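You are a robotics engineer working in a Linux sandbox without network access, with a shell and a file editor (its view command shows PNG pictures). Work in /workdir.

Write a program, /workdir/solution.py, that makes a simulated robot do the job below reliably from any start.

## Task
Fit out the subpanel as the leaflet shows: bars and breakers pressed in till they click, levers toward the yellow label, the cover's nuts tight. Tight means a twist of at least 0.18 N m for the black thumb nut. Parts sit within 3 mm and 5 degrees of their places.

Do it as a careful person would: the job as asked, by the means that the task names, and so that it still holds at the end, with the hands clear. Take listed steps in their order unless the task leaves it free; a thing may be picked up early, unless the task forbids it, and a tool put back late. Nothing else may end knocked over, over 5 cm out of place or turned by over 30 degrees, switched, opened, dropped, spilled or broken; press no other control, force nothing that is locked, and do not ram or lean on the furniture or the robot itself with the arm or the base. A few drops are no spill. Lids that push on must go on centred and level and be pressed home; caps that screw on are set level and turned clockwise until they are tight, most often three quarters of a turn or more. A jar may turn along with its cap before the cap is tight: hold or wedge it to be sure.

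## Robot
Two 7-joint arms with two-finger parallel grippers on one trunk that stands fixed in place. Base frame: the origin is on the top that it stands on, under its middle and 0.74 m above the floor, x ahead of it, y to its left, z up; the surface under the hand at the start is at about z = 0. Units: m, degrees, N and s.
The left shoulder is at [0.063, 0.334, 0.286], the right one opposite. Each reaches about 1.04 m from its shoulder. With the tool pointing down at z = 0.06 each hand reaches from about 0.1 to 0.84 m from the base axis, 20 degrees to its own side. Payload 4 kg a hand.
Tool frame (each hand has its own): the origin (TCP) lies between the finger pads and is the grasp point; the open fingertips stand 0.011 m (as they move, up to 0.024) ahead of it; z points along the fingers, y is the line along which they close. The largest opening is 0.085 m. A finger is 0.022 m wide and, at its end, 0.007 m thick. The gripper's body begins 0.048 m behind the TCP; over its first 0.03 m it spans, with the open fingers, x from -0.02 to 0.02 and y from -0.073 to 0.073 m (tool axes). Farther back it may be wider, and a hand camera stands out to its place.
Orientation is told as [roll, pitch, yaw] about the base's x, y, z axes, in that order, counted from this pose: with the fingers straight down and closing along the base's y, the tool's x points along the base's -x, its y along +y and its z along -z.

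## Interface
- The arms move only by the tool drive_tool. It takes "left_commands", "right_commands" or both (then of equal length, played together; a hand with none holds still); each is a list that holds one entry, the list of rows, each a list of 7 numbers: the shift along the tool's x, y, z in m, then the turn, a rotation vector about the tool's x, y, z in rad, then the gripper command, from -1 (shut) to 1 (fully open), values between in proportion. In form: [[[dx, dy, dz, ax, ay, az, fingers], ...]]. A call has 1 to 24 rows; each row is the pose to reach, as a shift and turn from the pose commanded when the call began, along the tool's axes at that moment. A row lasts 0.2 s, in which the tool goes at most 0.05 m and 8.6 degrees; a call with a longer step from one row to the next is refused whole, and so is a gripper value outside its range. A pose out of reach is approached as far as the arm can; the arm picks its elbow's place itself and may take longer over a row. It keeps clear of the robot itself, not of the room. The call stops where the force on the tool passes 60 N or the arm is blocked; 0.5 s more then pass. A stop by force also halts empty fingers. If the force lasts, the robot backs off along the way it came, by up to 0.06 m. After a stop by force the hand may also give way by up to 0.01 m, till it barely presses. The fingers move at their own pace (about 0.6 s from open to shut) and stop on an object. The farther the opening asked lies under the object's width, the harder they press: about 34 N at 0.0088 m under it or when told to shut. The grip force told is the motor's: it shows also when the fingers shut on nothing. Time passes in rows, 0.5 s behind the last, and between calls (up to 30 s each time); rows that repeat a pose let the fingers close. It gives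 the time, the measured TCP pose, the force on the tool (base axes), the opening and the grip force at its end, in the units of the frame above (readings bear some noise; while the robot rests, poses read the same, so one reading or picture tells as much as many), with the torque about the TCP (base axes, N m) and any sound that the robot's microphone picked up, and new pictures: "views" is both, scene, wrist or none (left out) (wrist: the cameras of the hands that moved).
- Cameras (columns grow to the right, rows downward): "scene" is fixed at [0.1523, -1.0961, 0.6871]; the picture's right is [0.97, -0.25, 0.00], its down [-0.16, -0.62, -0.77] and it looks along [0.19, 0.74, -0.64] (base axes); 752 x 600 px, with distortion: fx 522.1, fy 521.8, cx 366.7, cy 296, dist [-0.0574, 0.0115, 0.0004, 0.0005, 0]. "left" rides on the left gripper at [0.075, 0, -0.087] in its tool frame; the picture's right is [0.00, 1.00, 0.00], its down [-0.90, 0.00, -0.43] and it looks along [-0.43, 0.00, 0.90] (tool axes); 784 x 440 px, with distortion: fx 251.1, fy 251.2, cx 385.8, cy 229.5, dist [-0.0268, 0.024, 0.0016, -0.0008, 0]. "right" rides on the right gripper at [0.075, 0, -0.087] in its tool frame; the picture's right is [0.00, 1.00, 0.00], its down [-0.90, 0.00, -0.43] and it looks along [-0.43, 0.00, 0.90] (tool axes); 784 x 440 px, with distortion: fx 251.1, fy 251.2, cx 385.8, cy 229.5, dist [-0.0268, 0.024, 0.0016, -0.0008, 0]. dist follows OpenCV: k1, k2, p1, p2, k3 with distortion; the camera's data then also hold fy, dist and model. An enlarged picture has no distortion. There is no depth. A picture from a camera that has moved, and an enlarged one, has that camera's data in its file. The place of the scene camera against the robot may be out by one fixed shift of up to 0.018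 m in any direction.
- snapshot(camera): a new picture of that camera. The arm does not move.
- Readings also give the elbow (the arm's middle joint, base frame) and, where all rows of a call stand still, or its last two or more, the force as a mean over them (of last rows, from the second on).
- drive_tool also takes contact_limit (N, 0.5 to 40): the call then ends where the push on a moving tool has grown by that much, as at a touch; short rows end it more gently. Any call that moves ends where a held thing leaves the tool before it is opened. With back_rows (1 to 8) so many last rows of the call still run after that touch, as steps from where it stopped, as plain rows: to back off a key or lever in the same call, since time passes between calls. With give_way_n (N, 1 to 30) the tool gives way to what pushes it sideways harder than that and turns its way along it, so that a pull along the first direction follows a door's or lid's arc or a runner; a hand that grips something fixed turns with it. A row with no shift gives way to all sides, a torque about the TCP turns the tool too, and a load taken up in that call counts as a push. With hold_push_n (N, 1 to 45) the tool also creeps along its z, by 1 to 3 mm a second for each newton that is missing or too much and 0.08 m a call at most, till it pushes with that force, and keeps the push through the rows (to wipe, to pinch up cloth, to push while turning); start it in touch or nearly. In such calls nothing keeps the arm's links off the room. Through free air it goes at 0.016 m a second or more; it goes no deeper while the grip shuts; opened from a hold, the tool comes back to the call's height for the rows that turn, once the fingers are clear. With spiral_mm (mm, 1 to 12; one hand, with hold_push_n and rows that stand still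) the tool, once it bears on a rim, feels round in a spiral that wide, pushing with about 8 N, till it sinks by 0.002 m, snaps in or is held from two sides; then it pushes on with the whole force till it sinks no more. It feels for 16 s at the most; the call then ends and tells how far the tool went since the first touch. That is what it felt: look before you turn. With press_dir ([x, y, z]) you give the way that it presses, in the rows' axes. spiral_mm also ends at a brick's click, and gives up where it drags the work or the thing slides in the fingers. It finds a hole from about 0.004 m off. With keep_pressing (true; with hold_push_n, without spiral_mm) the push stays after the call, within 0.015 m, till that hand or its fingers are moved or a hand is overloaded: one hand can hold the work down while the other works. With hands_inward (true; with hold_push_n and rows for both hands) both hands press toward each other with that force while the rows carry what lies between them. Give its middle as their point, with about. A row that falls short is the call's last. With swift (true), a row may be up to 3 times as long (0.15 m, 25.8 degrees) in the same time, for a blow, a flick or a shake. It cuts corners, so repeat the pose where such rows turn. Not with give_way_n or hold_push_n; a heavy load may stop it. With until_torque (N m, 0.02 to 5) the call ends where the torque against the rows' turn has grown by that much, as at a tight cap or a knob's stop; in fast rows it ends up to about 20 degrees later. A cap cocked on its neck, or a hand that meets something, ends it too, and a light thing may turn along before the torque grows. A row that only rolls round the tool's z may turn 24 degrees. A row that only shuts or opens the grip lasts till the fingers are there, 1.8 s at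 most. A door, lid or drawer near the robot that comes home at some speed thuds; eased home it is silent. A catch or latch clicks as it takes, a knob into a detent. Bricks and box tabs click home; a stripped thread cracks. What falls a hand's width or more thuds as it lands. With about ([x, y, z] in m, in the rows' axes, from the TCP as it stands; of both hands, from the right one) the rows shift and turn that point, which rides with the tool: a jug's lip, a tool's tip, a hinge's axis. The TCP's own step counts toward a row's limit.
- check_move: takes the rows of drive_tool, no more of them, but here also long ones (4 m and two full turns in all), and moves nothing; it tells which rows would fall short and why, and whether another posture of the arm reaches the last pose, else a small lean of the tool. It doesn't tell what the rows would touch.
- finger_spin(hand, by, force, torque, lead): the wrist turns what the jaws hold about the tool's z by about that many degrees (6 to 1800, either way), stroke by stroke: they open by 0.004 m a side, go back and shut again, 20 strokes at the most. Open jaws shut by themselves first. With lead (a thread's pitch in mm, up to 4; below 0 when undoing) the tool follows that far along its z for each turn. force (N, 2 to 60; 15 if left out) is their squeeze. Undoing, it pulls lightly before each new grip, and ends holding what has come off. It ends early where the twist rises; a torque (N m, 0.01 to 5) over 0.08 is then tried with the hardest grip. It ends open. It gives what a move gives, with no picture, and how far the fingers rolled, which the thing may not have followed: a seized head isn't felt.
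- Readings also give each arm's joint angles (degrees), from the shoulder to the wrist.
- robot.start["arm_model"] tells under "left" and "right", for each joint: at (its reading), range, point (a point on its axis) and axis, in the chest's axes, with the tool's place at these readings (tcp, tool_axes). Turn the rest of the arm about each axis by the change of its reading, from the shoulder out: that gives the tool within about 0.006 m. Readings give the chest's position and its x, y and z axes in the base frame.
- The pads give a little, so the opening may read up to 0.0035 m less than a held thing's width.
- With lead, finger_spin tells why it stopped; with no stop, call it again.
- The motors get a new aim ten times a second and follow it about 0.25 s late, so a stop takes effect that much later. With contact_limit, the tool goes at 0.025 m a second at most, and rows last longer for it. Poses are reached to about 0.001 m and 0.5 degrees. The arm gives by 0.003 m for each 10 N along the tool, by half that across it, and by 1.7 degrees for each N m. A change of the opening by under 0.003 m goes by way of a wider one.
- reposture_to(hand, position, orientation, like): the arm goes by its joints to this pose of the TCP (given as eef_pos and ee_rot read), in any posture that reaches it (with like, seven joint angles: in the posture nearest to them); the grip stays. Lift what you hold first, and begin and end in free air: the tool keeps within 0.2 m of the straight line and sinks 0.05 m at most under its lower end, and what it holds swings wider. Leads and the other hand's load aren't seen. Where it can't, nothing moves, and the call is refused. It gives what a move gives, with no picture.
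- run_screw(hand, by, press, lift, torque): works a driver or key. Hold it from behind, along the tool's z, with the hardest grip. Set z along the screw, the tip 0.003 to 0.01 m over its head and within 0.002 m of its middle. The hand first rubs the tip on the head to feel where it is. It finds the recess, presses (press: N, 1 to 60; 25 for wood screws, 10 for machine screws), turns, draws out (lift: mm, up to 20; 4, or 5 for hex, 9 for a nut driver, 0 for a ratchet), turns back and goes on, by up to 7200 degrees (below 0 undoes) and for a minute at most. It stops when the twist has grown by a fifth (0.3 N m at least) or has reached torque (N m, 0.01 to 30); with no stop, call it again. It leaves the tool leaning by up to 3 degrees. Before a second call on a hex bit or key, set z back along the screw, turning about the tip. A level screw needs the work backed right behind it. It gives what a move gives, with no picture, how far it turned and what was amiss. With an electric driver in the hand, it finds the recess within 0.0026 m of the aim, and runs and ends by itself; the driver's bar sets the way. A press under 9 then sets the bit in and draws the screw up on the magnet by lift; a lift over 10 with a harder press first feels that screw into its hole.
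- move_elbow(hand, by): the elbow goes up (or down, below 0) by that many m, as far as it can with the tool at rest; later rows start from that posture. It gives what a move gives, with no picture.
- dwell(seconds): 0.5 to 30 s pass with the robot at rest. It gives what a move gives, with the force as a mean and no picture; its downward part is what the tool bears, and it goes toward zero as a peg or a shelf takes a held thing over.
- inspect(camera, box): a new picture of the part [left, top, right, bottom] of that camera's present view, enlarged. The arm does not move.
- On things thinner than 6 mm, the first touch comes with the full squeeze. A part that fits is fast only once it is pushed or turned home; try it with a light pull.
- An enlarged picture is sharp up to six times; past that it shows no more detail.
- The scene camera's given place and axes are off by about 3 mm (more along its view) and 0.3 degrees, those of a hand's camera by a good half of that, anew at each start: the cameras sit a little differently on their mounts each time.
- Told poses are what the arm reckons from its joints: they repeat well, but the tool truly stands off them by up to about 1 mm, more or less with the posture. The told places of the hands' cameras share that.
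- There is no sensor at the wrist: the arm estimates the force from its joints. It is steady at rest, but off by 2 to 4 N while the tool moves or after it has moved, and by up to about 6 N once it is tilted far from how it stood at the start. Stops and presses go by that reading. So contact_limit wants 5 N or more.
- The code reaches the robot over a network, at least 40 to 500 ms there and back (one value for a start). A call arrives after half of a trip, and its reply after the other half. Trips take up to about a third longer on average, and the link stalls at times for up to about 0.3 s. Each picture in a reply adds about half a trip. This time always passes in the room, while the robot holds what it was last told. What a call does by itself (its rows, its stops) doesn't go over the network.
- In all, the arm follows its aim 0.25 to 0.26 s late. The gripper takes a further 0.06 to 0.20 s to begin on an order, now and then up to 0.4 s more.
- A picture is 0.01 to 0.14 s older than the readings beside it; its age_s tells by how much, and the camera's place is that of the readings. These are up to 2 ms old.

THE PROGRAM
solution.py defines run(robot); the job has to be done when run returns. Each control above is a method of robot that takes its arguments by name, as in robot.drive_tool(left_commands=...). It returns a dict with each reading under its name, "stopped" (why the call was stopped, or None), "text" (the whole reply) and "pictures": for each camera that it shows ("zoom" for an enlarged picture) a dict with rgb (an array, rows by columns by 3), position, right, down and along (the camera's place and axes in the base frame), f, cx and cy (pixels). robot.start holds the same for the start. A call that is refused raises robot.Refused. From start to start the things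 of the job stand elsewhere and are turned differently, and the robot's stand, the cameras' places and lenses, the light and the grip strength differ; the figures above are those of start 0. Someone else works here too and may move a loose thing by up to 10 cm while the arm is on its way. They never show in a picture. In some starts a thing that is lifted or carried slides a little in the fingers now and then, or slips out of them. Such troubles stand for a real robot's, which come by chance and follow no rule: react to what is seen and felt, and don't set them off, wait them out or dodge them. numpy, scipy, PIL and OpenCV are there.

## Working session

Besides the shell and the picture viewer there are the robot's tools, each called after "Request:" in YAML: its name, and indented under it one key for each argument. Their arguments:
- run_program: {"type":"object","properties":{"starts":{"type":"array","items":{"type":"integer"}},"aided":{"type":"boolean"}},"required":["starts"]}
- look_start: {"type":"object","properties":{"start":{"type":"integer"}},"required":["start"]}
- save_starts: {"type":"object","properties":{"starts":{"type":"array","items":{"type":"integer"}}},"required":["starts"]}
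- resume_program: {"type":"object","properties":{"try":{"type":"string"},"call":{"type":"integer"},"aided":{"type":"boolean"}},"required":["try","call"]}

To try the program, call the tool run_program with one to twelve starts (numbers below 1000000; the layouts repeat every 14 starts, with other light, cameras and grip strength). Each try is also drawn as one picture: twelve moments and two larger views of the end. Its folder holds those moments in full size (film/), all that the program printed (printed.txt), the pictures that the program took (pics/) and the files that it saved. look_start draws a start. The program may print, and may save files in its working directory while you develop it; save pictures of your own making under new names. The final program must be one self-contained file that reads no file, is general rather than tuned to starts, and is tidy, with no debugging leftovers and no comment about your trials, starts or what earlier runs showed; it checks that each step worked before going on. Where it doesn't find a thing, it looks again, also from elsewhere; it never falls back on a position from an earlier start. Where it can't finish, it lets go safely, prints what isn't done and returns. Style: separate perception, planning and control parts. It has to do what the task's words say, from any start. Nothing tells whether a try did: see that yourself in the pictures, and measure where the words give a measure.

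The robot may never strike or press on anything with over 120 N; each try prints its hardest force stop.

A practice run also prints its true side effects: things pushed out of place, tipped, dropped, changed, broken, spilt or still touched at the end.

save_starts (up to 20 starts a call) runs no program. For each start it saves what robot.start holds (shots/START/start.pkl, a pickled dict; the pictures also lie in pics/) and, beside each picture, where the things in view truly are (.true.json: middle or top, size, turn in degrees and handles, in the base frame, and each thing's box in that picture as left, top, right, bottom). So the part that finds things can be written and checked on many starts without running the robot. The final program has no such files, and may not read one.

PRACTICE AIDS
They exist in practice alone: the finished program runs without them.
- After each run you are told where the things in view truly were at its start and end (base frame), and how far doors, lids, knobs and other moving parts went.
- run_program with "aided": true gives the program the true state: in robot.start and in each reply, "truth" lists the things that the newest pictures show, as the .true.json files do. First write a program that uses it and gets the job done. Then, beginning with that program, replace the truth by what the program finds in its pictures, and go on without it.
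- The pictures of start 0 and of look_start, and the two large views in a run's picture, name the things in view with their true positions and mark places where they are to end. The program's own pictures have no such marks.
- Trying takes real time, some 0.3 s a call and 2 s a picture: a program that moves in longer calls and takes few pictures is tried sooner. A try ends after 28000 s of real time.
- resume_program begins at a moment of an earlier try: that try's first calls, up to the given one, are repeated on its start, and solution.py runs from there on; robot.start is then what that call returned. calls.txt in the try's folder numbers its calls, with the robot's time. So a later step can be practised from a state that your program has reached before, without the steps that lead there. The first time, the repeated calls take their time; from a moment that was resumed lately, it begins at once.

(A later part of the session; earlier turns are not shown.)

```bash
cd /workdir; cp -r src /tmp/src_0500; cp solution.py /tmp/sol_before_wrap.py; awk 'length>126 {print FILENAME":"FNR": "length": "$0}' src/*.py
```

```text
src/10_shape.py:10: 131:     'white': (238, 230, 212), 'steel': (205, 195, 182), 'brass': (215, 165, 45), 'pale': (205, 208, 215), 'shade': (132, 128, 122)}
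src/15_models.py:59: 131:     return Shape([drum('black', 0, 0, 26.1, (7.5, 21)), drum('brass', 0, 0, 14, (0.05, 7.5)), drum('black', 0, 0, 6, (0, 1))], 1.5)
src/15_models.py:76: 130: CAMERA_ON_TOOL = frame((0.075, 0, -0.087), Rotation.from_matrix([[0, -0.903, -0.429], [1, 0, 0], [0, -0.429, 0.903]]).as_matrix())
src/17_kinds.py:59: 131: GROMMET = Kind('grommet', grommet_shape(), 'black', [(0, 0, 15)], [((0, 0, 22), ALONG_X, 15, 6.5)], [((0, 0, 17), ALONG_Y, 40, 6)],
src/17_kinds.py:61: 131: NUT = Kind('thumb nut', nut_shape(), 'black', [(0, 0, 14)], [((0, 0, 14), turn('z', yaw), 26, 3) for yaw in range(0, 180, 15)], (),
src/20_fit.py:72: 128:                  'yellow': (green - blue > 0.65) & (red - green < 0.42 * (green - blue)) & (green - red < 0.2) & (bright > 0.4)}
src/20_fit.py:76: 136:                 'brass': (red - blue > 0.5) & (bright > 0.5), 'white': (self.coolness > 0.25) & (self.smooth[..., 2] > 0.72 * exposure)}
src/20_fit.py:81: 129:     return cv2.remap(image, pixels[..., 0], pixels[..., 1], cv2.INTER_LINEAR, borderMode=cv2.BORDER_REPLICATE).astype(np.float32)
src/30_find.py:17: 129:         self.points = np.stack(np.broadcast_arrays(np.arange(*x, self.CELL)[None], np.arange(*y, self.CELL)[:, None], level), -1)
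src/30_find.py:144: 140:         shares = [(a & (cv2.dilate(b.astype(np.uint8), None) > 0)).sum() / (a.sum() + 5) for a, b in ((expected, found), (found, possible))]
src/30_find.py:158: 132:     clear = cast([*others, *picture.hand], picture.eye, unit(point - picture.eye)[None])[0][0] > np.linalg.norm(point - picture.eye)
src/30_find.py:238: 132:             seeds = [(p, p.project(spot)) for spot in (s[:3, 3] + 0.018 * UP for s in slabs) for p in best_views(pictures, spot, 2)]
src/30_find.py:241: 134:             seeds = [(p, pixel) for p, shade in shades for pixel in blobs(p, shade, known) if table.holds(p.on_level(pixel, 0.03)[0])]
src/30_find.py:247: 134:                     tumbled = max((part_on_ray(picture, kind, pixel, kind.rests[1:], known) for kind in kinds), key=lambda t: t.score)
src/32_fallen.py:8: 135: LOOKALIKES = {'black': ('grey',), 'red': (), 'green': (), 'blue': (), 'yellow': ('brass', 'copper'), 'white': ('pale', 'rim', 'plate'),
src/32_fallen.py:15: 134:     """A map for each colour: 1 where it shows and the known things do not explain it, 0 where they do, below 0 where it is absent."""
src/32_fallen.py:21: 129:         self.depth, material = (cv2.resize(v.reshape(pixels.shape[:2]).astype(np.float32), size, interpolation=cv2.INTER_NEAREST)
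src/32_fallen.py:23: 134:         explained = [cv2.dilate(np.isin(material, [MATERIALS.index(m) for m in (colour, *alike)]).astype(np.float32), np.ones((5, 5)))
src/32_fallen.py:25: 128:         self.maps = np.stack([np.where(picture.colours[colour], 1 - mask, -0.3) for colour, mask in zip(LOOKALIKES, explained)])
src/32_fallen.py:49: 140:     colour_of = np.array([list(LOOKALIKES).index(m) if m in LOOKALIKES else -1 for m in ('white' if m == 'pale' else m for m in MATERIALS)])
src/32_fallen.py:62: 141:     votes = sum(s.at(points, 0, cv2.GaussianBlur(s.maps[colour].clip(0), (0, 0), s.picture.focal[0] * 0.02)[None]) ** 0.5 for s in surprises)
src/32_fallen.py:100: 128:     return max((fit_askew([s.picture for s in surprises], kind, pose, others) for pose in poses), key=lambda thing: thing.score)
src/35_track.py:33: 131:         wide = from_guess(vote([picture], housing.shape, housing.pose, twists(x=(12, 1.5), y=(12, 1.5), rz=(4, 0.5)), others).pose)
src/35_track.py:48: 127:         rivals.append(part_on_ray(picture, kind, picture.project(carry(found.pose, kind.patches.mean(0))), kind.rests, others))
src/35_track.py:82: 131:     kept = [refine([picture], shape, tool @ hold, spreads(0.7, 0.7, 0.4, 0.5, 0.8, 0.8), others, tool) for hold in (taken, latest)]
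src/35_track.py:85: 135:     slid = [refine([picture], shape, guess.pose, spreads(1, 0.7, 1, 0.5, 2, 1), others, tool, (1.5, 1, 0.7, 0.6)) for guess in guesses]
src/45_plan.py:46: 139:     return Hold(inverse(tool @ shift(z=grip.bite - less - fingertip(grip.width))), grip.width, abs(lean) / 5 + less / MM, abs(lean), False)
src/45_plan.py:54: 134:         spare, corner = number >= len(kind.grips), 9 * MM * np.abs([math.sin(math.radians(lean)), math.cos(math.radians(lean))]).min()
src/45_plan.py:59: 134:             if kind.shape.gap(points[np.linalg.norm(points - kind.shape.middle, axis=1) < kind.shape.radius + 0.02]).min() > 0.9 * MM:
src/45_plan.py:60: 130:                 holds += [hold._replace(pose=turn('z', flip) @ hold.pose, cost=hold.cost + spare, fits=fits) for flip in (0, 180)]
src/45_plan.py:85: 134:     return np.vstack([gripper_shape(opening_mm).points, *itertools.product((-11 * MM, 11 * MM), sides, [fingertip(opening_mm * MM)])])
src/45_plan.py:107: 127:         self.parking = {arm: arm.chain.solve(pointing_down(0.17, arm.outward * 0.67, 0.30, -60 * arm.outward)) for arm in arms}
src/45_plan.py:159: 145:         ways += [[*before, *way, *after] for way in ways for before, after in (([backed[0]], []), ([], [backed[1]]), ([backed[0]], [backed[1]]))]
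src/45_plan.py:190: 128:             if joints is not None and self.travel_margin(arm, joints, FULL_OPENING, None, self.parking[self.other(arm)]) > 0.01:
src/45_plan.py:212: 130:             walls = sum(any(v.offset > 0.15 and yaw_gap(v.yaw, yaw_of(housing) + side) < 25 for v in views) for side in (90, -90))
src/45_plan.py:295: 138:                         cost = self.start_cost(arm, arc[0].joints) + 4 * max(access.cost for access in arc) + 600 / (count - 1) + 5 * size
src/45_plan.py:349: 139:             for arm in self.arms if serves and hand_points(rest @ inverse(hold.pose), hold.width + RELEASE)[:, 2].min() > 1.5 * MM else ():
src/45_plan.py:366: 134:             if picks and (transfer := self.setting_down(part, picks, self.places(part, seat, rest), functools.partial(onward, rest))):
src/45_plan.py:371: 143:         """The next trip that brings a part of this kind to the seat, or nearer to it. One that lies askew may be in the way and goes first."""
src/45_plan.py:382: 135:             if from_above(rest, hold) and (transfer := self.setting_down(part, [pick], self.places(part, seat, rest), lambda _: pick)):
src/60_arm.py:40: 135:         return frame(self.reading('eef_pos'), Rotation.from_euler('xyz', self.reading('ee_rot'), degrees=True).as_matrix() @ TOOL_DOWN)
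src/60_arm.py:66: 139:         return all(self.command('drive_tool', part[-1], views='none', **self.rows(part, [self.opening] * 24), **options) for part in parts)
src/60_arm.py:103: 129:             return self.command('reposture_to', pose, hand=self.side, position=pose[:3, 3].tolist(), orientation=angles.tolist(),
src/60_arm.py:128: 129:         """Turn what is between the fingers clockwise, by so many degrees at most. Returns whether it resists with the torque."""
src/70_job.py:110: 134:         """Take stock in a new picture of a place, from another side than the earlier views. Returns a list of none or one picture."""
src/70_job.py:130: 129:         self.table.parts += sorted(filter(None, [fallen, *doubtful]), key=lambda part: part.score + 0.05 * (not part.askew))[-1:]
src/70_job.py:138: 135:         grid = [np.array([x, y, 0]) for x in (0.2, 0.42) for y in np.linspace(self.table.span[0] + 0.13, self.table.span[1] - 0.13, 6)]
src/70_job.py:180: 132:         """Take a picture of a loose part and bring its pose up to date. Returns the picture, or None if the part has been moved."""
src/70_job.py:253: 130:         if fit.score > 0.45 and self.planner.access(self.arm, place, self.hold._replace(pose=fit.pose), self.held, leeway=LEEWAY):
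src/70_job.py:327: 130:         fit = refit_housing(picture, housing, [*self.table.bodies([housing]), (kind.shape, housing.pose @ seat)], corners.mean(0))
src/70_job.py:351: 127:             return [self.table.housing.pose @ seat @ standing(*offset[:2], height, yaw) @ inverse(hold.pose) for yaw in angles]
src/70_job.py:369: 131:         """Run down the nut that has been set on its stud, try its twist where the hand stands upright, and see that it is down."""
```

```bash
cd /workdir; cat > dev/wrap.py <<'E'
import glob, io, tokenize, ast
LIMIT = 120
def attempt(src):
    lines = src.split('\n'); stack = []; cands = {}
    toks = list(tokenize.generate_tokens(io.StringIO(src).readline)); prev = None; infs = 0; lam = []
    for t in toks:
        if t.type == tokenize.FSTRING_START: infs += 1
        if t.type == tokenize.FSTRING_END: infs -= 1
        r, c = t.start
        if stack and prev and prev.end[0] == r and len(lines[r - 1]) > LIMIT and not infs and t.type not in (tokenize.NL, tokenize.COMMENT):
            o = stack[-1]; kind = None
            if t.string == 'for': kind = 0; o['for'] = True
            elif t.string == 'in': o['for'] = False
            elif t.string in ('if', 'else', 'and', 'or'): kind = 1
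            elif prev.string == ',' and not o.get('for') and t.string not in ')]}': kind = 1.5
            elif t.string in ('&', '+', '|') and lines[r - 1][c - 1] == ' ': kind = 2
            if kind is not None and o['ch'] != 's':
                head = lines[r - 1][:c].rstrip(); tail = ' ' * o['col'] + lines[r - 1][c:]
                if len(head) <= LIMIT and len(tail) <= LIMIT and len(head) > o['col'] + 8:
                    cands.setdefault(r, []).append((3 * len(stack) + kind - c / 200, head, tail))
        if t.type == tokenize.OP and t.string in '([{' and not infs:
            stack.append(dict(col=t.end[1], ch='s' if t.string == '[' and prev and prev.end == t.start and (prev.type == tokenize.NAME or prev.string in ')]') else 'b'))
        elif t.type == tokenize.OP and t.string in ')]}' and not infs: stack.pop()
        prev = t
    for r in sorted(cands, reverse=True):
        _, head, tail = min(cands[r]); lines[r - 1:r] = [head, tail]
    return '\n'.join(lines)
for f in sorted(glob.glob('/workdir/src/*.py')):
    s = open(f).read(); n = attempt(s)
    assert ast.dump(ast.parse(s)) == ast.dump(ast.parse(n))
    open(f, 'w').write(n)
E
python3 dev/wrap.py; diff -r /tmp/src_0500 src | grep '^>' | cut -c3- | head -260; echo ------; awk 'length>120 {print FILENAME":"FNR": "length": "$0}' src/*.py
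```

```text
    'white': (238, 230, 212), 'steel': (205, 195, 182), 'brass': (215, 165, 45), 'pale': (205, 208, 215),
           'shade': (132, 128, 122)}
            solids += [box(material, 310, (side * 26.2, side * 97), z),
                       box(material, (side * 103.5, side * 155), 52.4, z)]
    return Shape([drum('black', 0, 0, 26.1, (7.5, 21)), drum('brass', 0, 0, 14, (0.05, 7.5)),
                  drum('black', 0, 0, 6, (0, 1))], 1.5)
CAMERA_ON_TOOL = frame((0.075, 0, -0.087),
                       Rotation.from_matrix([[0, -0.903, -0.429], [1, 0, 0], [0, -0.429, 0.903]]).as_matrix())
        return max(self.rests,
                   key=lambda rest: rest[2, :3] @ pose[2, :3] + 2 * rest[2, 2] * pose[2, 2] - rest[2, 2] ** 2)
    return Kind(f'{colour} breaker', breaker_shape(colour, poles), colour, [(0, -3, 50)],
                [((0, 0, 48), ALONG_Y, 49.8, 7)],
    return Kind(name, bar_shape(*materials), materials[0], [(x, 0, 14) for x in patches],
                [((0, 0, 19.9), ALONG_Y, 8.4, 2.5)],
GROMMET = Kind('grommet', grommet_shape(), 'black', [(0, 0, 15)], [((0, 0, 22), ALONG_X, 15, 6.5)],
               [((0, 0, 17), ALONG_Y, 40, 6)],
NUT = Kind('thumb nut', nut_shape(), 'black', [(0, 0, 14)],
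           [((0, 0, 14), turn('z', yaw), 26, 3) for yaw in range(0, 180, 15)], (),
COVER = Kind('cover', cover_shape(), 'plate', [(0, 0, 3)], [((0, y, 12), ALONG_Y, 11, 6) for y in (-61, 61)],
             lead_in=24)
                 'yellow': (green - blue > 0.65) & (red - green < 0.42 * (green - blue)) & (green - red < 0.2)
                 & (bright > 0.4)}
        return {**masks, 'black': plain
                & (bright < np.select([self.coolness > 0.15, self.coolness > 0], [0.5, 0.4], 0.15)),
                'brass': (red - blue > 0.5) & (bright > 0.5),
                'white': (self.coolness > 0.25) & (self.smooth[..., 2] > 0.72 * exposure)}
    return cv2.remap(image, pixels[..., 0], pixels[..., 1], cv2.INTER_LINEAR,
                     borderMode=cv2.BORDER_REPLICATE).astype(np.float32)
        peaks[:, 1:-1] = np.where((slope[:, 1:-1] >= slope[:, :-2]) & (slope[:, 1:-1] > slope[:, 2:]), slope[:, 1:-1],
                                  0)
        best = np.clip((np.sqrt(np.maximum(peaks, 0)) * np.exp(-0.5 * (offsets / reach) ** 2)).argmax(1), 1,
                       len(offsets) - 2)
        outlines = [o for o in (Outline(p, shape, nudged(pose, state[:6], pivot), others) for p in pictures)
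                    if len(o) >= 5]
        self.points = np.stack(np.broadcast_arrays(np.arange(*x, self.CELL)[None], np.arange(*y, self.CELL)[:, None],
                                                   level), -1)
    def slabs(self, feature, length, width, yaws=range(0, 180, 4), flanks=((0, 1), (0, -1), (1, 0), (-1, 0)),
              without=()):
    fits = [settle_on(best_views(pictures, guess[:3, 3], 2), shape, [guess], reach=16, turn_reach=4)
            for guess in guesses]
    alone = [settle_on([picture], shape, [best.pose], turn_reach=1)
             for picture in best_views(pictures, best.pose[:3, 3], 2)]
    guesses = TopView(pictures, 0.06).slabs(paleness, 0.31, 0.194) + TopView(pictures, 0.034).slabs(darkness, 0.2115,
                                                                                                    0.086)
    low, high = (np.clip(v, 0, picture.size - 1).astype(int)
                 for v in (corners.min(0) - 4 * step, corners.max(0) + 4 * step))
        shares = [(a & (cv2.dilate(b.astype(np.uint8), None) > 0)).sum() / (a.sum() + 5)
                  for a, b in ((expected, found), (found, possible))]
    return Thing(kind.shape, fit.pose, kind,
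                 fit.score ** 0.65 * colour_agreement(picture, kind, fit.pose, others) ** 0.35)
    clear = cast([*others, *picture.hand], picture.eye,
                 unit(point - picture.eye)[None])[0][0] > np.linalg.norm(point - picture.eye)
        fit = settle_on([picture], kind.shape, guesses, others, reach=min(12, kind.shape.radius / MM / 4),
                        turn_reach=10)
    cv2.drawContours(mask, [hole for hole in outlines if cv2.contourArea(hole) < 400 * pixels_per_mm ** 2], -1, 1,
                     cv2.FILLED)
            slabs = TopView(pictures, 0.018, y=table.span).slabs(paleness, 0.106, 0.014, range(0, 180, 6),
                                                                 without=hiding)
            seeds = [(p, p.project(spot)) for spot in (s[:3, 3] + 0.018 * UP for s in slabs)
                     for p in best_views(pictures, spot, 2)]
            seeds = [(p, pixel) for p, shade in shades
                     for pixel in blobs(p, shade, known) if table.holds(p.on_level(pixel, 0.03)[0])]
                    tumbled = max((part_on_ray(picture, kind, pixel, kind.rests[1:], known) for kind in kinds),
                                  key=lambda t: t.score)
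    vacant = view.of(lambda p: p.shown([(t.shape, t.pose)
                                        for t in table.parts if t.kind is not COVER]).astype(np.uint8)) > 0
LOOKALIKES = {'black': ('grey',), 'red': (), 'green': (), 'blue': (), 'yellow': ('brass', 'copper'),
              'white': ('pale', 'rim', 'plate'),
        self.depth, material = (cv2.resize(v.reshape(pixels.shape[:2]).astype(np.float32), size,
                                           interpolation=cv2.INTER_NEAREST)
        explained = [cv2.dilate(np.isin(material, [MATERIALS.index(m) for m in (colour, *alike)]).astype(np.float32),
                                np.ones((5, 5)))
        self.maps = np.stack([np.where(picture.colours[colour], 1 - mask, -0.3)
                              for colour, mask in zip(LOOKALIKES, explained)])
    colour_of = np.array([list(LOOKALIKES).index(m) if m in LOOKALIKES else -1
                          for m in ('white' if m == 'pale' else m for m in MATERIALS)])
        found += [(eye + ray * far, normal, colour_of[m])
                  for ray, far, m in zip(rays, depth, material) if colour_of[m] >= 0]
    points = np.stack(np.meshgrid(around[0] + steps, around[1] + steps, np.arange(0.01, 0.13, 0.005)),
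                      -1).reshape(-1, 3)
    votes = sum(s.at(points, 0, cv2.GaussianBlur(s.maps[colour].clip(0), (0, 0),
                                                 s.picture.focal[0] * 0.02)[None]) ** 0.5 for s in surprises)
    return max((fit_askew([s.picture for s in surprises], kind, pose, others) for pose in poses),
               key=lambda thing: thing.score)
        wide = from_guess(vote([picture], housing.shape, housing.pose, twists(x=(12, 1.5), y=(12, 1.5), rz=(4, 0.5)),
                               others).pose)
        rivals.append(part_on_ray(picture, kind, picture.project(carry(found.pose, kind.patches.mean(0))), kind.rests,
                                  others))
    kept = [refine([picture], shape, tool @ hold, spreads(0.7, 0.7, 0.4, 0.5, 0.8, 0.8), others, tool)
            for hold in (taken, latest)]
    slid = [refine([picture], shape, guess.pose, spreads(1, 0.7, 1, 0.5, 2, 1), others, tool, (1.5, 1, 0.7, 0.6))
            for guess in guesses]
            joints[6] = math.atan2(spin[1, 0] - spin[0, 1],
                                   spin[0, 0] + spin[1, 1]) * np.sign(directions[6] @ tool[:3, 2])
    return Hold(inverse(tool @ shift(z=grip.bite - less - fingertip(grip.width))), grip.width,
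                abs(lean) / 5 + less / MM, abs(lean), False)
        spare, corner = number >= len(kind.grips), 9 * MM * np.abs([math.sin(math.radians(lean)),
                                                                    math.cos(math.radians(lean))]).min()
            if kind.shape.gap(points[np.linalg.norm(points - kind.shape.middle,
                                                    axis=1) < kind.shape.radius + 0.02]).min() > 0.9 * MM:
                holds += [hold._replace(pose=turn('z', flip) @ hold.pose, cost=hold.cost + spare, fits=fits)
                          for flip in (0, 180)]
    return np.vstack([gripper_shape(opening_mm).points,
                      *itertools.product((-11 * MM, 11 * MM), sides, [fingertip(opening_mm * MM)])])
        self.parking = {arm: arm.chain.solve(pointing_down(0.17, arm.outward * 0.67, 0.30, -60 * arm.outward))
                        for arm in arms}
                   self.arm_margin(arm, joints, points, self.other(arm).joints if other_joints is None
                                   else other_joints))
        ways += [[*before, *way, *after] for way in ways
                 for before, after in (([backed[0]], []), ([], [backed[1]]), ([backed[0]], [backed[1]]))]
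            if joints is not None and self.travel_margin(arm, joints, FULL_OPENING, None,
                                                         self.parking[self.other(arm)]) > 0.01:
            walls = sum(any(v.offset > 0.15 and yaw_gap(v.yaw, yaw_of(housing) + side) < 25 for v in views)
                        for side in (90, -90))
                    cost = self.start_cost(arm, pick.joints) + travel([pick.joints,
                                                                       put.joints]) + pick.cost + 2 * put.cost
        cost = np.linalg.norm(room[:, :2] - goal[:2], axis=1) + 0.5 * np.linalg.norm(room[:, :2] - part.middle[:2],
                                                                                     axis=1)
            puts = [Transfer(pick.cost + travel([pick.joints, put.joints]) + put.cost, pick.arm, part, pick.hold, None,
                             pose)
            for arm in self.arms if serves and hand_points(rest @ inverse(hold.pose),
                                                           hold.width + RELEASE)[:, 2].min() > 1.5 * MM else ():
            return cheapest(pick for better in part.kind.better_rests(rest)
                            for pick in self.picks(part, place, better, 1))
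            if picks and (transfer := self.setting_down(part, picks, self.places(part, seat, rest),
                                                        functools.partial(onward, rest))):
            if from_above(rest, hold) and (transfer := self.setting_down(part, [pick], self.places(part, seat, rest),
                                                                         lambda _: pick)):
        return frame(self.reading('eef_pos'),
                     Rotation.from_euler('xyz', self.reading('ee_rot'), degrees=True).as_matrix() @ TOOL_DOWN)
        return all(self.command('drive_tool', part[-1], views='none', **self.rows(part, [self.opening] * 24), **options)
                   for part in parts)
            return self.command('reposture_to', pose, hand=self.side, position=pose[:3, 3].tolist(),
                                orientation=angles.tolist(),
            views = [p for p in pictures if in_plain_view(p, part.middle, others)
                     and unit(p.eye - part.middle)[2] > 0.8]
            doubtful += [part for part in self.table.parts if part.kind is kind and part not in known
                         and part.score < 0.75]
        self.table.parts += sorted(filter(None, [fallen, *doubtful]),
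                                   key=lambda part: part.score + 0.05 * (not part.askew))[-1:]
        grid = [np.array([x, y, 0]) for x in (0.2, 0.42)
                for y in np.linspace(self.table.span[0] + 0.13, self.table.span[1] - 0.13, 6)]
        if fit.score > 0.45 and self.planner.access(self.arm, place, self.hold._replace(pose=fit.pose), self.held,
                                                    leeway=LEEWAY):
        fit = refit_housing(picture, housing, [*self.table.bodies([housing]), (part.shape, picture.tool @ held.pose)],
                            point)
        fit = refit_housing(picture, housing, [*self.table.bodies([housing]), (kind.shape, housing.pose @ seat)],
                            corners.mean(0))
            return [self.table.housing.pose @ seat @ standing(*offset[:2], height, yaw) @ inverse(hold.pose)
                    for yaw in angles]
------
src/17_kinds.py:20: 123:         self.patches, self.lead_in, self.aside, self.thread = np.array(patches) * MM, lead_in * MM, aside * MM, thread * MM
src/17_kinds.py:81: 121:     """Something on the table, where it was last seen. One that is `askew` need not lie flat, nor on the table itself."""
src/20_fit.py:207: 122:     `spread` tells how far the pose may stray. With `camera_spread`, the correction that the pictures share is fitted too.
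src/30_find.py:135: 123:     A nut's outline is much the same either way round, so black seen in the place of brass, or the reverse, weighs heavily.
src/30_find.py:148: 121:         expected, found = (material == MATERIALS.index(colour)) & counted, picture.colours[colour][row, column] & counted
src/32_fallen.py:16: 134:     """A map for each colour: 1 where it shows and the known things do not explain it, 0 where they do, below 0 where it is absent."""
src/32_fallen.py:40: 122:         points, normals = origins[:, None] + skin.points @ axes.transpose(0, 2, 1), skin.normals @ axes.transpose(0, 2, 1)
src/32_fallen.py:79: 121:     """Let each of the poses climb, by ever smaller random steps, to where the colours fit best. Returns the best few."""
src/32_fallen.py:113: 124:     """The likeliest fit of a part in pictures of a place from several sides, or None. It may have dropped into its seat."""
src/35_track.py:14: 124:     Each picture alone shows the housing off by the camera's own error, which turns with the hand: that gives a first guess.
src/35_track.py:18: 122:     equations = np.vstack([fit.score ** 2 * np.c_[np.eye(3, 2), -picture.told[:3, :3], fit.pose[:3, 3] - TABLE_LEVEL * UP]
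src/40_kin.py:68: 121:         """Balls that cover the column, upper arm, forearm and wrist: their centres, radii, and which link each is of."""
src/45_plan.py:17: 122: # A part's pose in the tool's frame, its width between the pads, the tool's lean, and whether the hold serves for fitting.
src/45_plan.py:25: 122: # Strokes that turn a nut clockwise by `arc` degrees from the yaw `first` in its seat; `joints` is the posture above that.
src/45_plan.py:297: 126:         """The best strokes for running a nut down at this seat, or None. The tool leans only where it has no room to roll."""
src/45_plan.py:306: 138:                         cost = self.start_cost(arm, arc[0].joints) + 4 * max(access.cost for access in arc) + 600 / (count - 1) + 5 * size
src/45_plan.py:340: 121:         """The best trip with one of the picks to one of the places. `onward` tells the cost of going on from a place."""
src/45_plan.py:371: 121:         """A trip to a better place on the table, for a part that lies too near an arm's foot, too far off or tumbled."""
src/45_plan.py:387: 143:         """The next trip that brings a part of this kind to the seat, or nearer to it. One that lies askew may be in the way and goes first."""
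src/60_arm.py:131: 129:         """Turn what is between the fingers clockwise, by so many degrees at most. Returns whether it resists with the torque."""
src/70_job.py:111: 134:         """Take stock in a new picture of a place, from another side than the earlier views. Returns a list of none or one picture."""
src/70_job.py:184: 132:         """Take a picture of a loose part and bring its pose up to date. Returns the picture, or None if the part has been moved."""
src/70_job.py:377: 131:         """Run down the nut that has been set on its stud, try its twist where the hand stands upright, and see that it is down."""
```

```bash
cd /workdir; grep "== layout" /tmp/m0.txt /tmp/m1.txt; ps aux | grep mock | head; awk 'length>120 {print FILENAME": "FNR": "length}' src/*.py; wc -l src/*.py
```

```text
agent    11097  0.0  0.0   4320  2668 ?        S    04:52   0:00 grep mock
src/17_kinds.py: 20: 123
src/17_kinds.py: 81: 121
src/20_fit.py: 207: 122
src/30_find.py: 135: 123
src/30_find.py: 148: 121
src/32_fallen.py: 16: 134
src/32_fallen.py: 40: 122
src/32_fallen.py: 79: 121
src/32_fallen.py: 113: 124
src/35_track.py: 14: 124
src/35_track.py: 18: 122
src/40_kin.py: 68: 121
src/45_plan.py: 17: 122
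src/45_plan.py: 25: 122
src/45_plan.py: 297: 126
src/45_plan.py: 306: 138
src/45_plan.py: 340: 121
src/45_plan.py: 371: 121
src/45_plan.py: 387: 143
src/60_arm.py: 131: 129
src/70_job.py: 111: 134
src/70_job.py: 184: 132
src/70_job.py: 377: 131
   101 src/00_head.py
   119 src/10_shape.py
   110 src/15_models.py
   114 src/17_kinds.py
   238 src/20_fit.py
   286 src/30_find.py
   119 src/32_fallen.py
    91 src/35_track.py
    73 src/40_kin.py
   401 src/45_plan.py
   152 src/60_arm.py
   475 src/70_job.py
  2279 total
```

```bash
cd /workdir; cat src/00_head.py src/10_shape.py src/15_models.py src/17_kinds.py
```

```text
"""Fit out the subpanel: bars, breakers, grommets, cover and thumb nuts, in the leaflet's order.

The file has these parts: geometry, the models of the things, perception, planning, and control. Things are found by
their colours in the hand cameras' pictures and then located by fitting their models to the pictures' edges.
Poses are 4 x 4 matrices in the base frame, lengths are in metres (the models' tables are in millimetres).
"""
import collections
import contextlib
import functools
import itertools
import math
import re

import cv2
import numpy as np
from scipy.spatial.distance import cdist
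from scipy.spatial.transform import Rotation

MM = 0.001
UP = np.array([0.0, 0.0, 1.0])
TOOL_DOWN = np.diag([-1.0, 1.0, -1.0])


class Trouble(Exception):
    """A step did not work out."""


# ======================================================================================================================
# Geometry
# ======================================================================================================================

def frame(position=(0, 0, 0), axes=None):
    pose = np.eye(4)
    pose[:3, 3] = position
    if axes is not None:
        pose[:3, :3] = axes
    return pose


def shift(x=0.0, y=0.0, z=0.0):
    return frame((x, y, z))


def rotation(vector):
    return cv2.Rodrigues(np.asarray(vector, float))[0]


def rotation_vector(axes):
    return Rotation.from_matrix(axes).as_rotvec()


def turn(axis, degrees):
    return frame(axes=rotation(np.eye(3)['xyz'.index(axis)] * math.radians(degrees)))


def standing(x, y, z, yaw):
    return shift(x, y, z) @ turn('z', yaw)


def inverse(pose):
    axes = pose[:3, :3].T
    return frame(-axes @ pose[:3, 3], axes)


def carry(pose, points):
    return np.asarray(points) @ pose[:3, :3].T + pose[:3, 3]


def nudged(pose, twist, pivot):
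    """The pose moved by (x, y, z) and turned by a rotation vector, both in the pivot's frame."""
    return pivot @ frame(twist[:3], rotation(twist[3:])) @ inverse(pivot) @ pose


def pointing_down(x, y, z, yaw):
    return standing(x, y, z, yaw) @ frame(axes=TOOL_DOWN)


def yaw_of(pose):
    return math.degrees(math.atan2(pose[1, 0], pose[0, 0]))


def tilt_of(pose):
    return math.degrees(math.acos(np.clip(pose[2, 2], -1, 1)))


def distance(a, b):
    return float(np.linalg.norm(a[:3, 3] - b[:3, 3]))


def angle_between(a, b):
    return math.degrees(np.linalg.norm(rotation_vector(a[:3, :3].T @ b[:3, :3])))


def unit(vectors):
    return vectors / np.maximum(np.linalg.norm(vectors, axis=-1, keepdims=True), 1e-12)


def blend(a, b, share):
    spin = rotation_vector(a[:3, :3].T @ b[:3, :3])
    return frame(a[:3, 3] + share * (b[:3, 3] - a[:3, 3]), a[:3, :3] @ rotation(share * spin))


# ======================================================================================================================
# Models of the things
# ======================================================================================================================

COLOURS = {
    'table': (215, 160, 100), 'hand': (30, 27, 24), 'black': (40, 38, 35), 'grey': (125, 118, 108),
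    'rim': (195, 182, 168), 'plate': (210, 198, 185), 'board': (190, 120, 60), 'copper': (245, 150, 65),
    'red': (195, 35, 28), 'yellow': (235, 180, 35), 'blue': (45, 90, 180), 'green': (50, 145, 55),
    'white': (238, 230, 212), 'steel': (205, 195, 182), 'brass': (215, 165, 45), 'pale': (205, 208, 215),
           'shade': (132, 128, 122)}
MATERIALS = list(COLOURS)
PALETTE = np.array(list(COLOURS.values()), float)
TABLE, HAND, PALE, SHADE = (MATERIALS.index(name) for name in ('table', 'hand', 'pale', 'shade'))


def box(material, x, y, z):
    """A box; each side is a (from, to) pair or a width about the middle, in millimetres."""
    spans = [sorted(s) if np.ndim(s) else (-s / 2, s / 2) for s in (x, y, z)]
    return MATERIALS.index(material), False, np.array(spans, float).T * MM


def drum(material, x, y, diameter, z):
    """An upright cylinder."""
    r = diameter / 2
    return MATERIALS.index(material), True, np.array([(x - r, x + r), (y - r, y + r), z], float).T * MM


class Shape:
    """A rigid thing made of boxes and upright cylinders, with points spread along its edges."""

    def __init__(self, solids, spacing=3.0):
        self.solids, self.spacing = solids, spacing
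        self.material = np.array([s[0] for s in solids])
        self.round = np.array([s[1] for s in solids])
        self.low, self.high = (np.array([s[2][i] for s in solids]) for i in (0, 1))
        self.middle = (self.low.min(0) + self.high.max(0)) / 2
        self.size = self.high.max(0) - self.low.min(0)
        self.radius = np.linalg.norm(self.size) / 2
        self.corners = self.middle + self.size * np.array(list(itertools.product((-0.5, 0.5), repeat=3)))
        self.counts = np.maximum(np.round((self.high - self.low) / (spacing * MM)), 1).astype(int)
        points, tangents = [], []
        for low, high, is_round, count in zip(self.low, self.high, self.round, self.counts):
            if is_round:
                angle = np.linspace(0, 2 * np.pi, max(10, 3 * count[0]), endpoint=False)
                ring = np.stack([np.cos(angle), np.sin(angle), 0 * angle], 1)
                for z in (low[2], high[2]):
                    points.append(np.r_[(low + high)[:2] / 2, z] + ring * (high - low)[0] / 2)
                    tangents.append(np.cross(UP, ring))
                continue
            for axis, a, b in itertools.product(range(3), (low, high), (low, high)):
                edge = np.empty((count[axis], 3))
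                edge[:, axis] = low[axis] + (high - low)[axis] * (np.arange(count[axis]) + 0.5) / count[axis]
                edge[:, (axis + 1) % 3], edge[:, (axis + 2) % 3] = a[(axis + 1) % 3], b[(axis + 2) % 3]
                if (high - low)[axis] > 1.5 * MM:
                    points.append(edge)
                    tangents.append(np.tile(np.eye(3)[axis], (count[axis], 1)))
        self.points, self.tangents = np.vstack(points), np.vstack(tangents)

    def joined(self, other, offset):
        """This shape with another one fixed to it."""
        return Shape(self.solids + [(*solid[:2], solid[2] + offset) for solid in other.solids], self.spacing)

    def edges(self, eye):
        """Edge points and their directions, with the cylinders' outlines as seen from the eye."""
        points, tangents = [self.points], [self.tangents]
        for low, high, count in zip(self.low[self.round], self.high[self.round], self.counts[self.round]):
            centre, radius = (low + high)[:2] / 2, (high - low)[0] / 2
            away = eye[:2] - centre
            spread = math.acos(min(1.0, radius / max(np.linalg.norm(away), 1e-9)))
            z = low[2] + (high - low)[2] * (np.arange(count[2]) + 0.5) / count[2]
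            for angle in math.atan2(away[1], away[0]) + np.array([-spread, spread]):
                x, y = centre + radius * np.array([math.cos(angle), math.sin(angle)])
                points.append(np.stack([x + 0 * z, y + 0 * z, z], 1))
                tangents.append(np.tile(UP, (len(z), 1)))
        return np.vstack(points), np.vstack(tangents)

    def cast(self, eye, rays, up):
        """For unit rays from the eye: how far each goes before it meets the shape, and the material there.

        Pale things look pale only on the faces that are turned up.
        """
        depth, material = np.full(len(rays), np.inf), np.full(len(rays), TABLE)
        to_middle = self.middle - eye
        close = np.flatnonzero(np.linalg.norm(np.cross(rays, to_middle), axis=1) < self.radius)
        if not len(close):
            return depth, material
        rays = np.where(np.abs(rays[close]) < 1e-9, 1e-9, rays[close])
        enter, leave = -np.inf, np.inf
        for axis in range(3):
            a = (self.low[:, axis] - eye[axis])[None] / rays[:, axis, None]
            b = (self.high[:, axis] - eye[axis])[None] / rays[:, axis, None]
            enter, leave = np.maximum(enter, np.minimum(a, b)), np.minimum(leave, np.maximum(a, b))
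        if self.round.any():
            offset = eye[:2] - (self.low + self.high)[self.round, :2] / 2
            radius = (self.high - self.low)[self.round, 0] / 2
            a, b = (rays[:, :2] ** 2).sum(1)[:, None], rays[:, :2] @ offset.T
            square = b * b - a * ((offset ** 2).sum(1) - radius ** 2)
            root = np.sqrt(np.maximum(square, 0))
            enter[:, self.round] = np.where(square > 0, np.maximum(enter[:, self.round], (-b - root) / a), np.inf)
            leave[:, self.round] = np.minimum(leave[:, self.round], (-b + root) / a)
        enter = np.where((enter < leave) & (enter > 0), enter, np.inf)
        first = enter.argmin(1)
        depth[close] = enter[np.arange(len(rays)), first]
        material[close] = np.where(np.isfinite(depth[close]), self.material[first], TABLE)
        if (pale := material[close] == PALE).any():
            lit = self.gap(eye + rays[pale] * depth[close[pale], None] + 0.1 * MM * up) > 0.05 * MM
            material[close[pale]] = np.where(lit, PALE, SHADE)
        return depth, material

    def gap(self, points):
        """Distance from each point to the shape; below zero inside."""
        off = np.abs(points[:, None] - (self.low + self.high) / 2)
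        half = (self.high - self.low) / 2
        over = off - half
        radial = np.linalg.norm(off[:, self.round, :2], axis=2) - half[self.round, 0]
        over[:, self.round, 0], over[:, self.round, 1] = radial, np.minimum(radial, 0)
        return (np.linalg.norm(np.maximum(over, 0), axis=2) + np.minimum(over.max(2), 0)).min(1)


# The housing's frame: x along the row of slots, left to right as seen from the yellow label, which is on the -y wall.
SLOT_PITCH, SCREW_SPACING, RIM_HEIGHT, STUD_TOP = 25.4, 12.1, 71.0, 87.0
STUDS = ((-134.2, -74.0), (134.2, 74.0))


def housing_shape():
    solids = [box('board', 340, 224, (0, 19.7)), box('table', 340, 224, (19.7, 20)), box('grey', 309, 193, (20, 24)),
              box('black', 211.5, 76, (24, 29.3))]
    for side, (x, y) in zip((-1, 1), STUDS):
        ends = (side * 155.1, side * 151.1)
        for material, wall, notch in (('grey', (20, 70.7), (20, 44.1)), ('rim', (70.7, RIM_HEIGHT), (44.1, 44.4))):
            solids += [box(material, 310.2, (side * 97.1, side * 93.1), wall), box(material, ends, 31, notch),
                       box(material, ends, (15.5, 93.1), wall), box(material, ends, (-93.1, -15.5), wall)]
        solids += [drum('grey', x, y, 18.2, (24, 70.7)), drum('rim', x, y, 18.2, (70.7, RIM_HEIGHT)),
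                   drum('steel', x, y, 6, (RIM_HEIGHT, STUD_TOP - 1)),
                   box('black', 211.5, (side * 38, side * 43.1), (24, 38)),
                   box('black', 117.3, (side * 55.45, side * 76.75), (24, 33.8))]
    for i in range(9):
        x = (i - 4) * SLOT_PITCH
        solids.append(box('black', (x - 0.8, x + 0.8), 76, (29.3, 36)))
    for i in range(8):
        x, y = (i - 3.5) * SLOT_PITCH, 10 * (-1) ** i
        solids.append(box('copper', (x - 7, x + 7), (y - 14.3, y + 14.3), (29.3, 29.55)))
    return Shape(solids, 5)


def cover_shape():
    solids = []
    for side in (-1, 1):
        solids.append(box('black', 69, (side * 55.5, side * 66.5), (3, 21)))
        for material, z in (('grey', (0, 2.7)), ('plate', (2.7, 3))):
            solids += [box(material, 310, (side * 26.2, side * 97), z),
                       box(material, (side * 103.5, side * 155), 52.4, z)]
    return Shape(solids, 4)


def breaker_shape(colour, poles=1):
    """The lever is toward -y."""
    extra = (poles - 1) * SLOT_PITCH
    solids = [box('black', 22.6 + extra, 74.6, (0, 9)), box('black', 24.5 + extra, 75, (9, 40)),
              box(colour, 24.3 + extra, 49.8, (40, 55)), box('white', 19.2, (4.5, 19.7), (55, 55.1)),
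              box('black', 12.2 + extra, (-16.7, -9.7), (55, 65))]
    solids += [drum('brass', (i - (poles - 1) / 2) * SLOT_PITCH, -31.4, 7.1, (40, 40.5)) for i in range(poles)]
    return Shape(solids, 2.5)


def bar_shape(base, strip, screws):
    solids = [drum(screws, (i - 3.5) * SCREW_SPACING, 0, 5.6, (23.6, 24.4)) for i in range(8)]
    return Shape(solids + [box(base, 110, 14, (0, 16)), box(strip, 98.3, 8.4, (16, 23.6))], np.array([3, 0.7, 1.5]))


def grommet_shape():
    cheeks = [box('black', (side * 2.55, side * 7.6), 40.2, (0, 30)) for side in (-1, 1)]
    rings = [box('black', (side * 7.6, side * 8.3), 16, (8, 22)) for side in (-1, 1)]
    return Shape(cheeks + rings + [box('black', 5.1, 30, (4.5, 30))], 1.5)


def nut_shape():
    return Shape([drum('black', 0, 0, 26.1, (7.5, 21)), drum('brass', 0, 0, 14, (0.05, 7.5)),
                  drum('black', 0, 0, 6, (0, 1))], 1.5)


def leaflet_shape():
    """The card, with its origin in the middle of the lower edge and y up its slope."""
    return Shape([box('white', 420, (0, 328), (-2, 0))], 12)


def leaflet_pose(x, y, yaw):
    return standing(x, y, 0, yaw) @ turn('x', 54)


HOUSING, LEAFLET = housing_shape(), leaflet_shape()
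MAST_FOOT = Shape([drum('grey', 0, 0, 104, (0, 60)), box('black', (-110, 76), 52, (0, 106))], 20)

# The gripper, in the tool's frame.
FULL_OPENING = 0.0853
CAMERA_ON_TOOL = frame((0.075, 0, -0.087),
                       Rotation.from_matrix([[0, -0.903, -0.429], [1, 0, 0], [0, -0.429, 0.903]]).as_matrix())


def fingertip(opening):
    """How far the fingertips stand ahead of the TCP."""
    return (math.sqrt(57.5 ** 2 - (37 - (FULL_OPENING - opening) / MM / 2) ** 2) - 33) * MM


@functools.cache
def gripper_shape(opening_mm, camera=True, pad=0.0):
    """The gripper at an opening; `pad` makes it thicker all round."""
    inner, tip = opening_mm / 2, fingertip(opening_mm * MM) / MM

    def part(width, y, z):
        return box('hand', width + 2 * pad, (min(y) - pad, max(y) + pad), (min(z) - pad, max(z) + pad))

    solids = [part(30, (-22, 22), (-60, -45)), part(30, (-40, 40), (-95, -60)), drum('hand', 0, 0, 76, (-160, -95))]
    for s in (-1, 1):
        solids += [part(22, (s * inner, s * (inner + 7)), (tip - 37.5, tip)),
                   part(16, (s * (inner + 7), s * (inner + 12.5)), (tip - 38, tip - 6)),
                   part(27, (s * inner, s * (inner + 18)), (tip - 42, tip - 37.5)),
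                   part(30, (s * inner, s * (inner + 31)), (tip - 54, tip - 42))]
        for share in (0.2, 0.5, 0.8):
            y, z = inner + 7 + share * (6 - inner), tip - 45 + share * (-33 - tip)
            solids.append(part(39, (s * (y - 9), s * (y + 9)), (z - 9, z + 9)))
            y, z = inner + 25 + share * (33 - inner), tip - 50 + share * (-28 - tip)
            solids.append(part(16, (s * (y - 9), s * (y + 9)), (z - 9, z + 9)))
    if camera:
        solids += [box('hand', (63, 94), 32, (-113, -77)), box('hand', (-55, -30), 30, (-118, -77)),
                   box('hand', (30, 79), 96, (-172, -126))]
    return Shape(solids, 7)



# A grip closes along the thing's y, turned by `facing`, on faces `width` apart; the fingertips pass `centre` by `bite`.
Grip = collections.namedtuple('Grip', 'centre facing width bite')
ALONG_X, ALONG_Y, ALONG_Z = turn('z', 90), np.eye(4), turn('x', -90)


class Kind:
    """What is known of a sort of part beforehand. Lengths are given in millimetres.

    `mark` is the colour that gives it away and `patches` are where that shows. `grips` serve for fitting it and
    `spare_grips` for moving it about. `tumbles` are the turns from upright in which it can lie, in groups: the later
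    the group, the more trips it can take to right it. `turns` are those in which it fits its seat. It begins to engage
    `lead_in` over its seat, and is lowered that far `aside` of its neighbour.
    """

    def __init__(self, name, shape, mark, patches, grips, spare_grips=(), tumbles=(), turns=(0, 180), clicks=False,
                 lead_in=0, aside=0, thread=0):
        self.name, self.shape, self.mark, self.turns, self.clicks = name, shape, mark, turns, clicks
        self.patches, self.lead_in, self.aside, self.thread = np.array(patches) * MM, lead_in * MM, aside * MM, thread * MM
        self.grips, self.spare_grips = ([Grip(np.array(c) * MM, facing, w * MM, b * MM) for c, facing, w, b in group]
                                        for group in (grips, spare_grips))
        self.rest_groups = [[self.resting(turn(*tumble)) for tumble in group] for group in ([('x', 0)], *tumbles)]
        self.rests = sum(self.rest_groups, [])

    def resting(self, pose):
        middle = carry(pose, self.shape.middle)
        return shift(-middle[0], -middle[1], -carry(pose, self.shape.points)[:, 2].min()) @ pose

    def rest_of(self, pose):
        """The rest that is most like the way a part so posed lies."""
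        return max(self.rests,
                   key=lambda rest: rest[2, :3] @ pose[2, :3] + 2 * rest[2, 2] * pose[2, 2] - rest[2, 2] ** 2)

    def better_rests(self, rest):
        return sum(itertools.takewhile(lambda group: not any(other is rest for other in group), self.rest_groups), [])

    def nearest_alike(self, pose, earlier):
        """Of the poses in which the part looks the same as in this one, the nearest to an earlier pose."""
        alike = (pose @ turn('z', degrees) for degrees in (range(360) if self.thread else self.turns))
        return min(alike, key=lambda other: angle_between(other, earlier))


def breaker_kind(colour, poles=1):
    across = 24.5 + (poles - 1) * SLOT_PITCH
    return Kind(f'{colour} breaker', breaker_shape(colour, poles), colour, [(0, -3, 50)],
                [((0, 0, 48), ALONG_Y, 49.8, 7)],
                [((0, 0, 42), ALONG_X, across, 10), ((0, 0, 22), ALONG_X, across, 8), ((0, 0, 22), ALONG_Y, 75, 8)],
                [[('y', 90), ('y', -90), ('x', 90), ('x', -90)]], turns=(0,), clicks=True, lead_in=9, aside=1.5)


def bar_kind(name, patches, *materials):
    return Kind(name, bar_shape(*materials), materials[0], [(x, 0, 14) for x in patches],
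                [((0, 0, 19.9), ALONG_Y, 8.4, 2.5)],
                [((x, 0, z), *grip) for z, *grip in ((9, ALONG_Y, 14, 4), (12, ALONG_Z, 24, 3)) for x in (0, -30, 30)],
                [[('y', 90), ('y', -90)], [('x', 90)]], clicks=True, lead_in=5)


RED, YELLOW, BLUE, DOUBLE = breaker_kind('red'), breaker_kind('yellow'), breaker_kind('blue'), breaker_kind('green', 2)
GROUND_BAR = bar_kind('green bar', (-50, 0, 50), 'green', 'copper', 'steel')
NEUTRAL_BAR = bar_kind('white bar', (0,), 'pale', 'pale', 'shade')
GROMMET = Kind('grommet', grommet_shape(), 'black', [(0, 0, 15)], [((0, 0, 22), ALONG_X, 15, 6.5)],
               [((0, 0, 17), ALONG_Y, 40, 6)],
               [[('y', 90), ('x', 90), ('x', -90)], [('x', 180)]], lead_in=31)
NUT = Kind('thumb nut', nut_shape(), 'black', [(0, 0, 14)],
           [((0, 0, 14), turn('z', yaw), 26, 3) for yaw in range(0, 180, 15)], (),
           [[('y', 51)], [('y', 90)], [('y', 180)]], turns=range(0, 360, 30), lead_in=13, thread=6)
COVER = Kind('cover', cover_shape(), 'plate', [(0, 0, 3)], [((0, y, 12), ALONG_Y, 11, 6) for y in (-61, 61)],
             lead_in=24)
THREAD_PITCH, TABLE_LEVEL, TABLE_WIDTH = 1 * MM, -0.5 * MM, 1.245

# The leaflet's steps: each part with its seat in the housing's frame (millimetres).
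ROW = (RED, YELLOW, BLUE, RED, BLUE, YELLOW)
STEPS = [(GROUND_BAR, (0, -66.1, 32)), (NEUTRAL_BAR, (0, 66.1, 32)), (DOUBLE, (-3 * SLOT_PITCH, 0, 30)),
         *((kind, ((i - 1.5) * SLOT_PITCH, 0, 30)) for i, kind in enumerate(ROW)),
         (GROMMET, (-153.1, 0, 41)), (GROMMET, (153.1, 0, 41)), (COVER, (0, 0, 71.8)),
         *((NUT, (x, y, 75)) for x, y in STUDS)]


class Thing:
    """Something on the table, where it was last seen. One that is `askew` need not lie flat, nor on the table itself."""

    def __init__(self, shape, pose, kind=None, score=0.0, askew=False):
        self.shape, self.pose, self.kind, self.score, self.askew = shape, pose, kind, score, askew

    @property
    def middle(self):
        return carry(self.pose, self.shape.middle)

    @property
    def corners(self):
        return carry(self.pose, self.shape.corners)

    @property
    def level(self):
        return carry(self.pose, self.shape.points)[:, 2].min()


class Table:
    """All that has been seen. Until the leaflet is found, a slope across the whole table stands in for it."""

    def __init__(self):
        self.housing, self.parts, self.span, self.room = None, [], (-0.9, 0.9), np.empty((0, 3))
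        self.mast = Thing(MAST_FOOT, np.eye(4))
        self.leaflet = Thing(Shape([box('white', 2000, (0, 328), (-2, 0))], 50), leaflet_pose(0.48, 0, -90))

    def holds(self, point):
        return 0.02 < point[0] < 0.64 and self.span[0] < point[1] < self.span[1]

    def things(self, without=()):
        return [t for t in (self.housing, self.leaflet, self.mast, *self.parts) if t is not None and t not in without]

    def bodies(self, without=()):
        return [(t.shape, t.pose) for t in self.things(without)]
```

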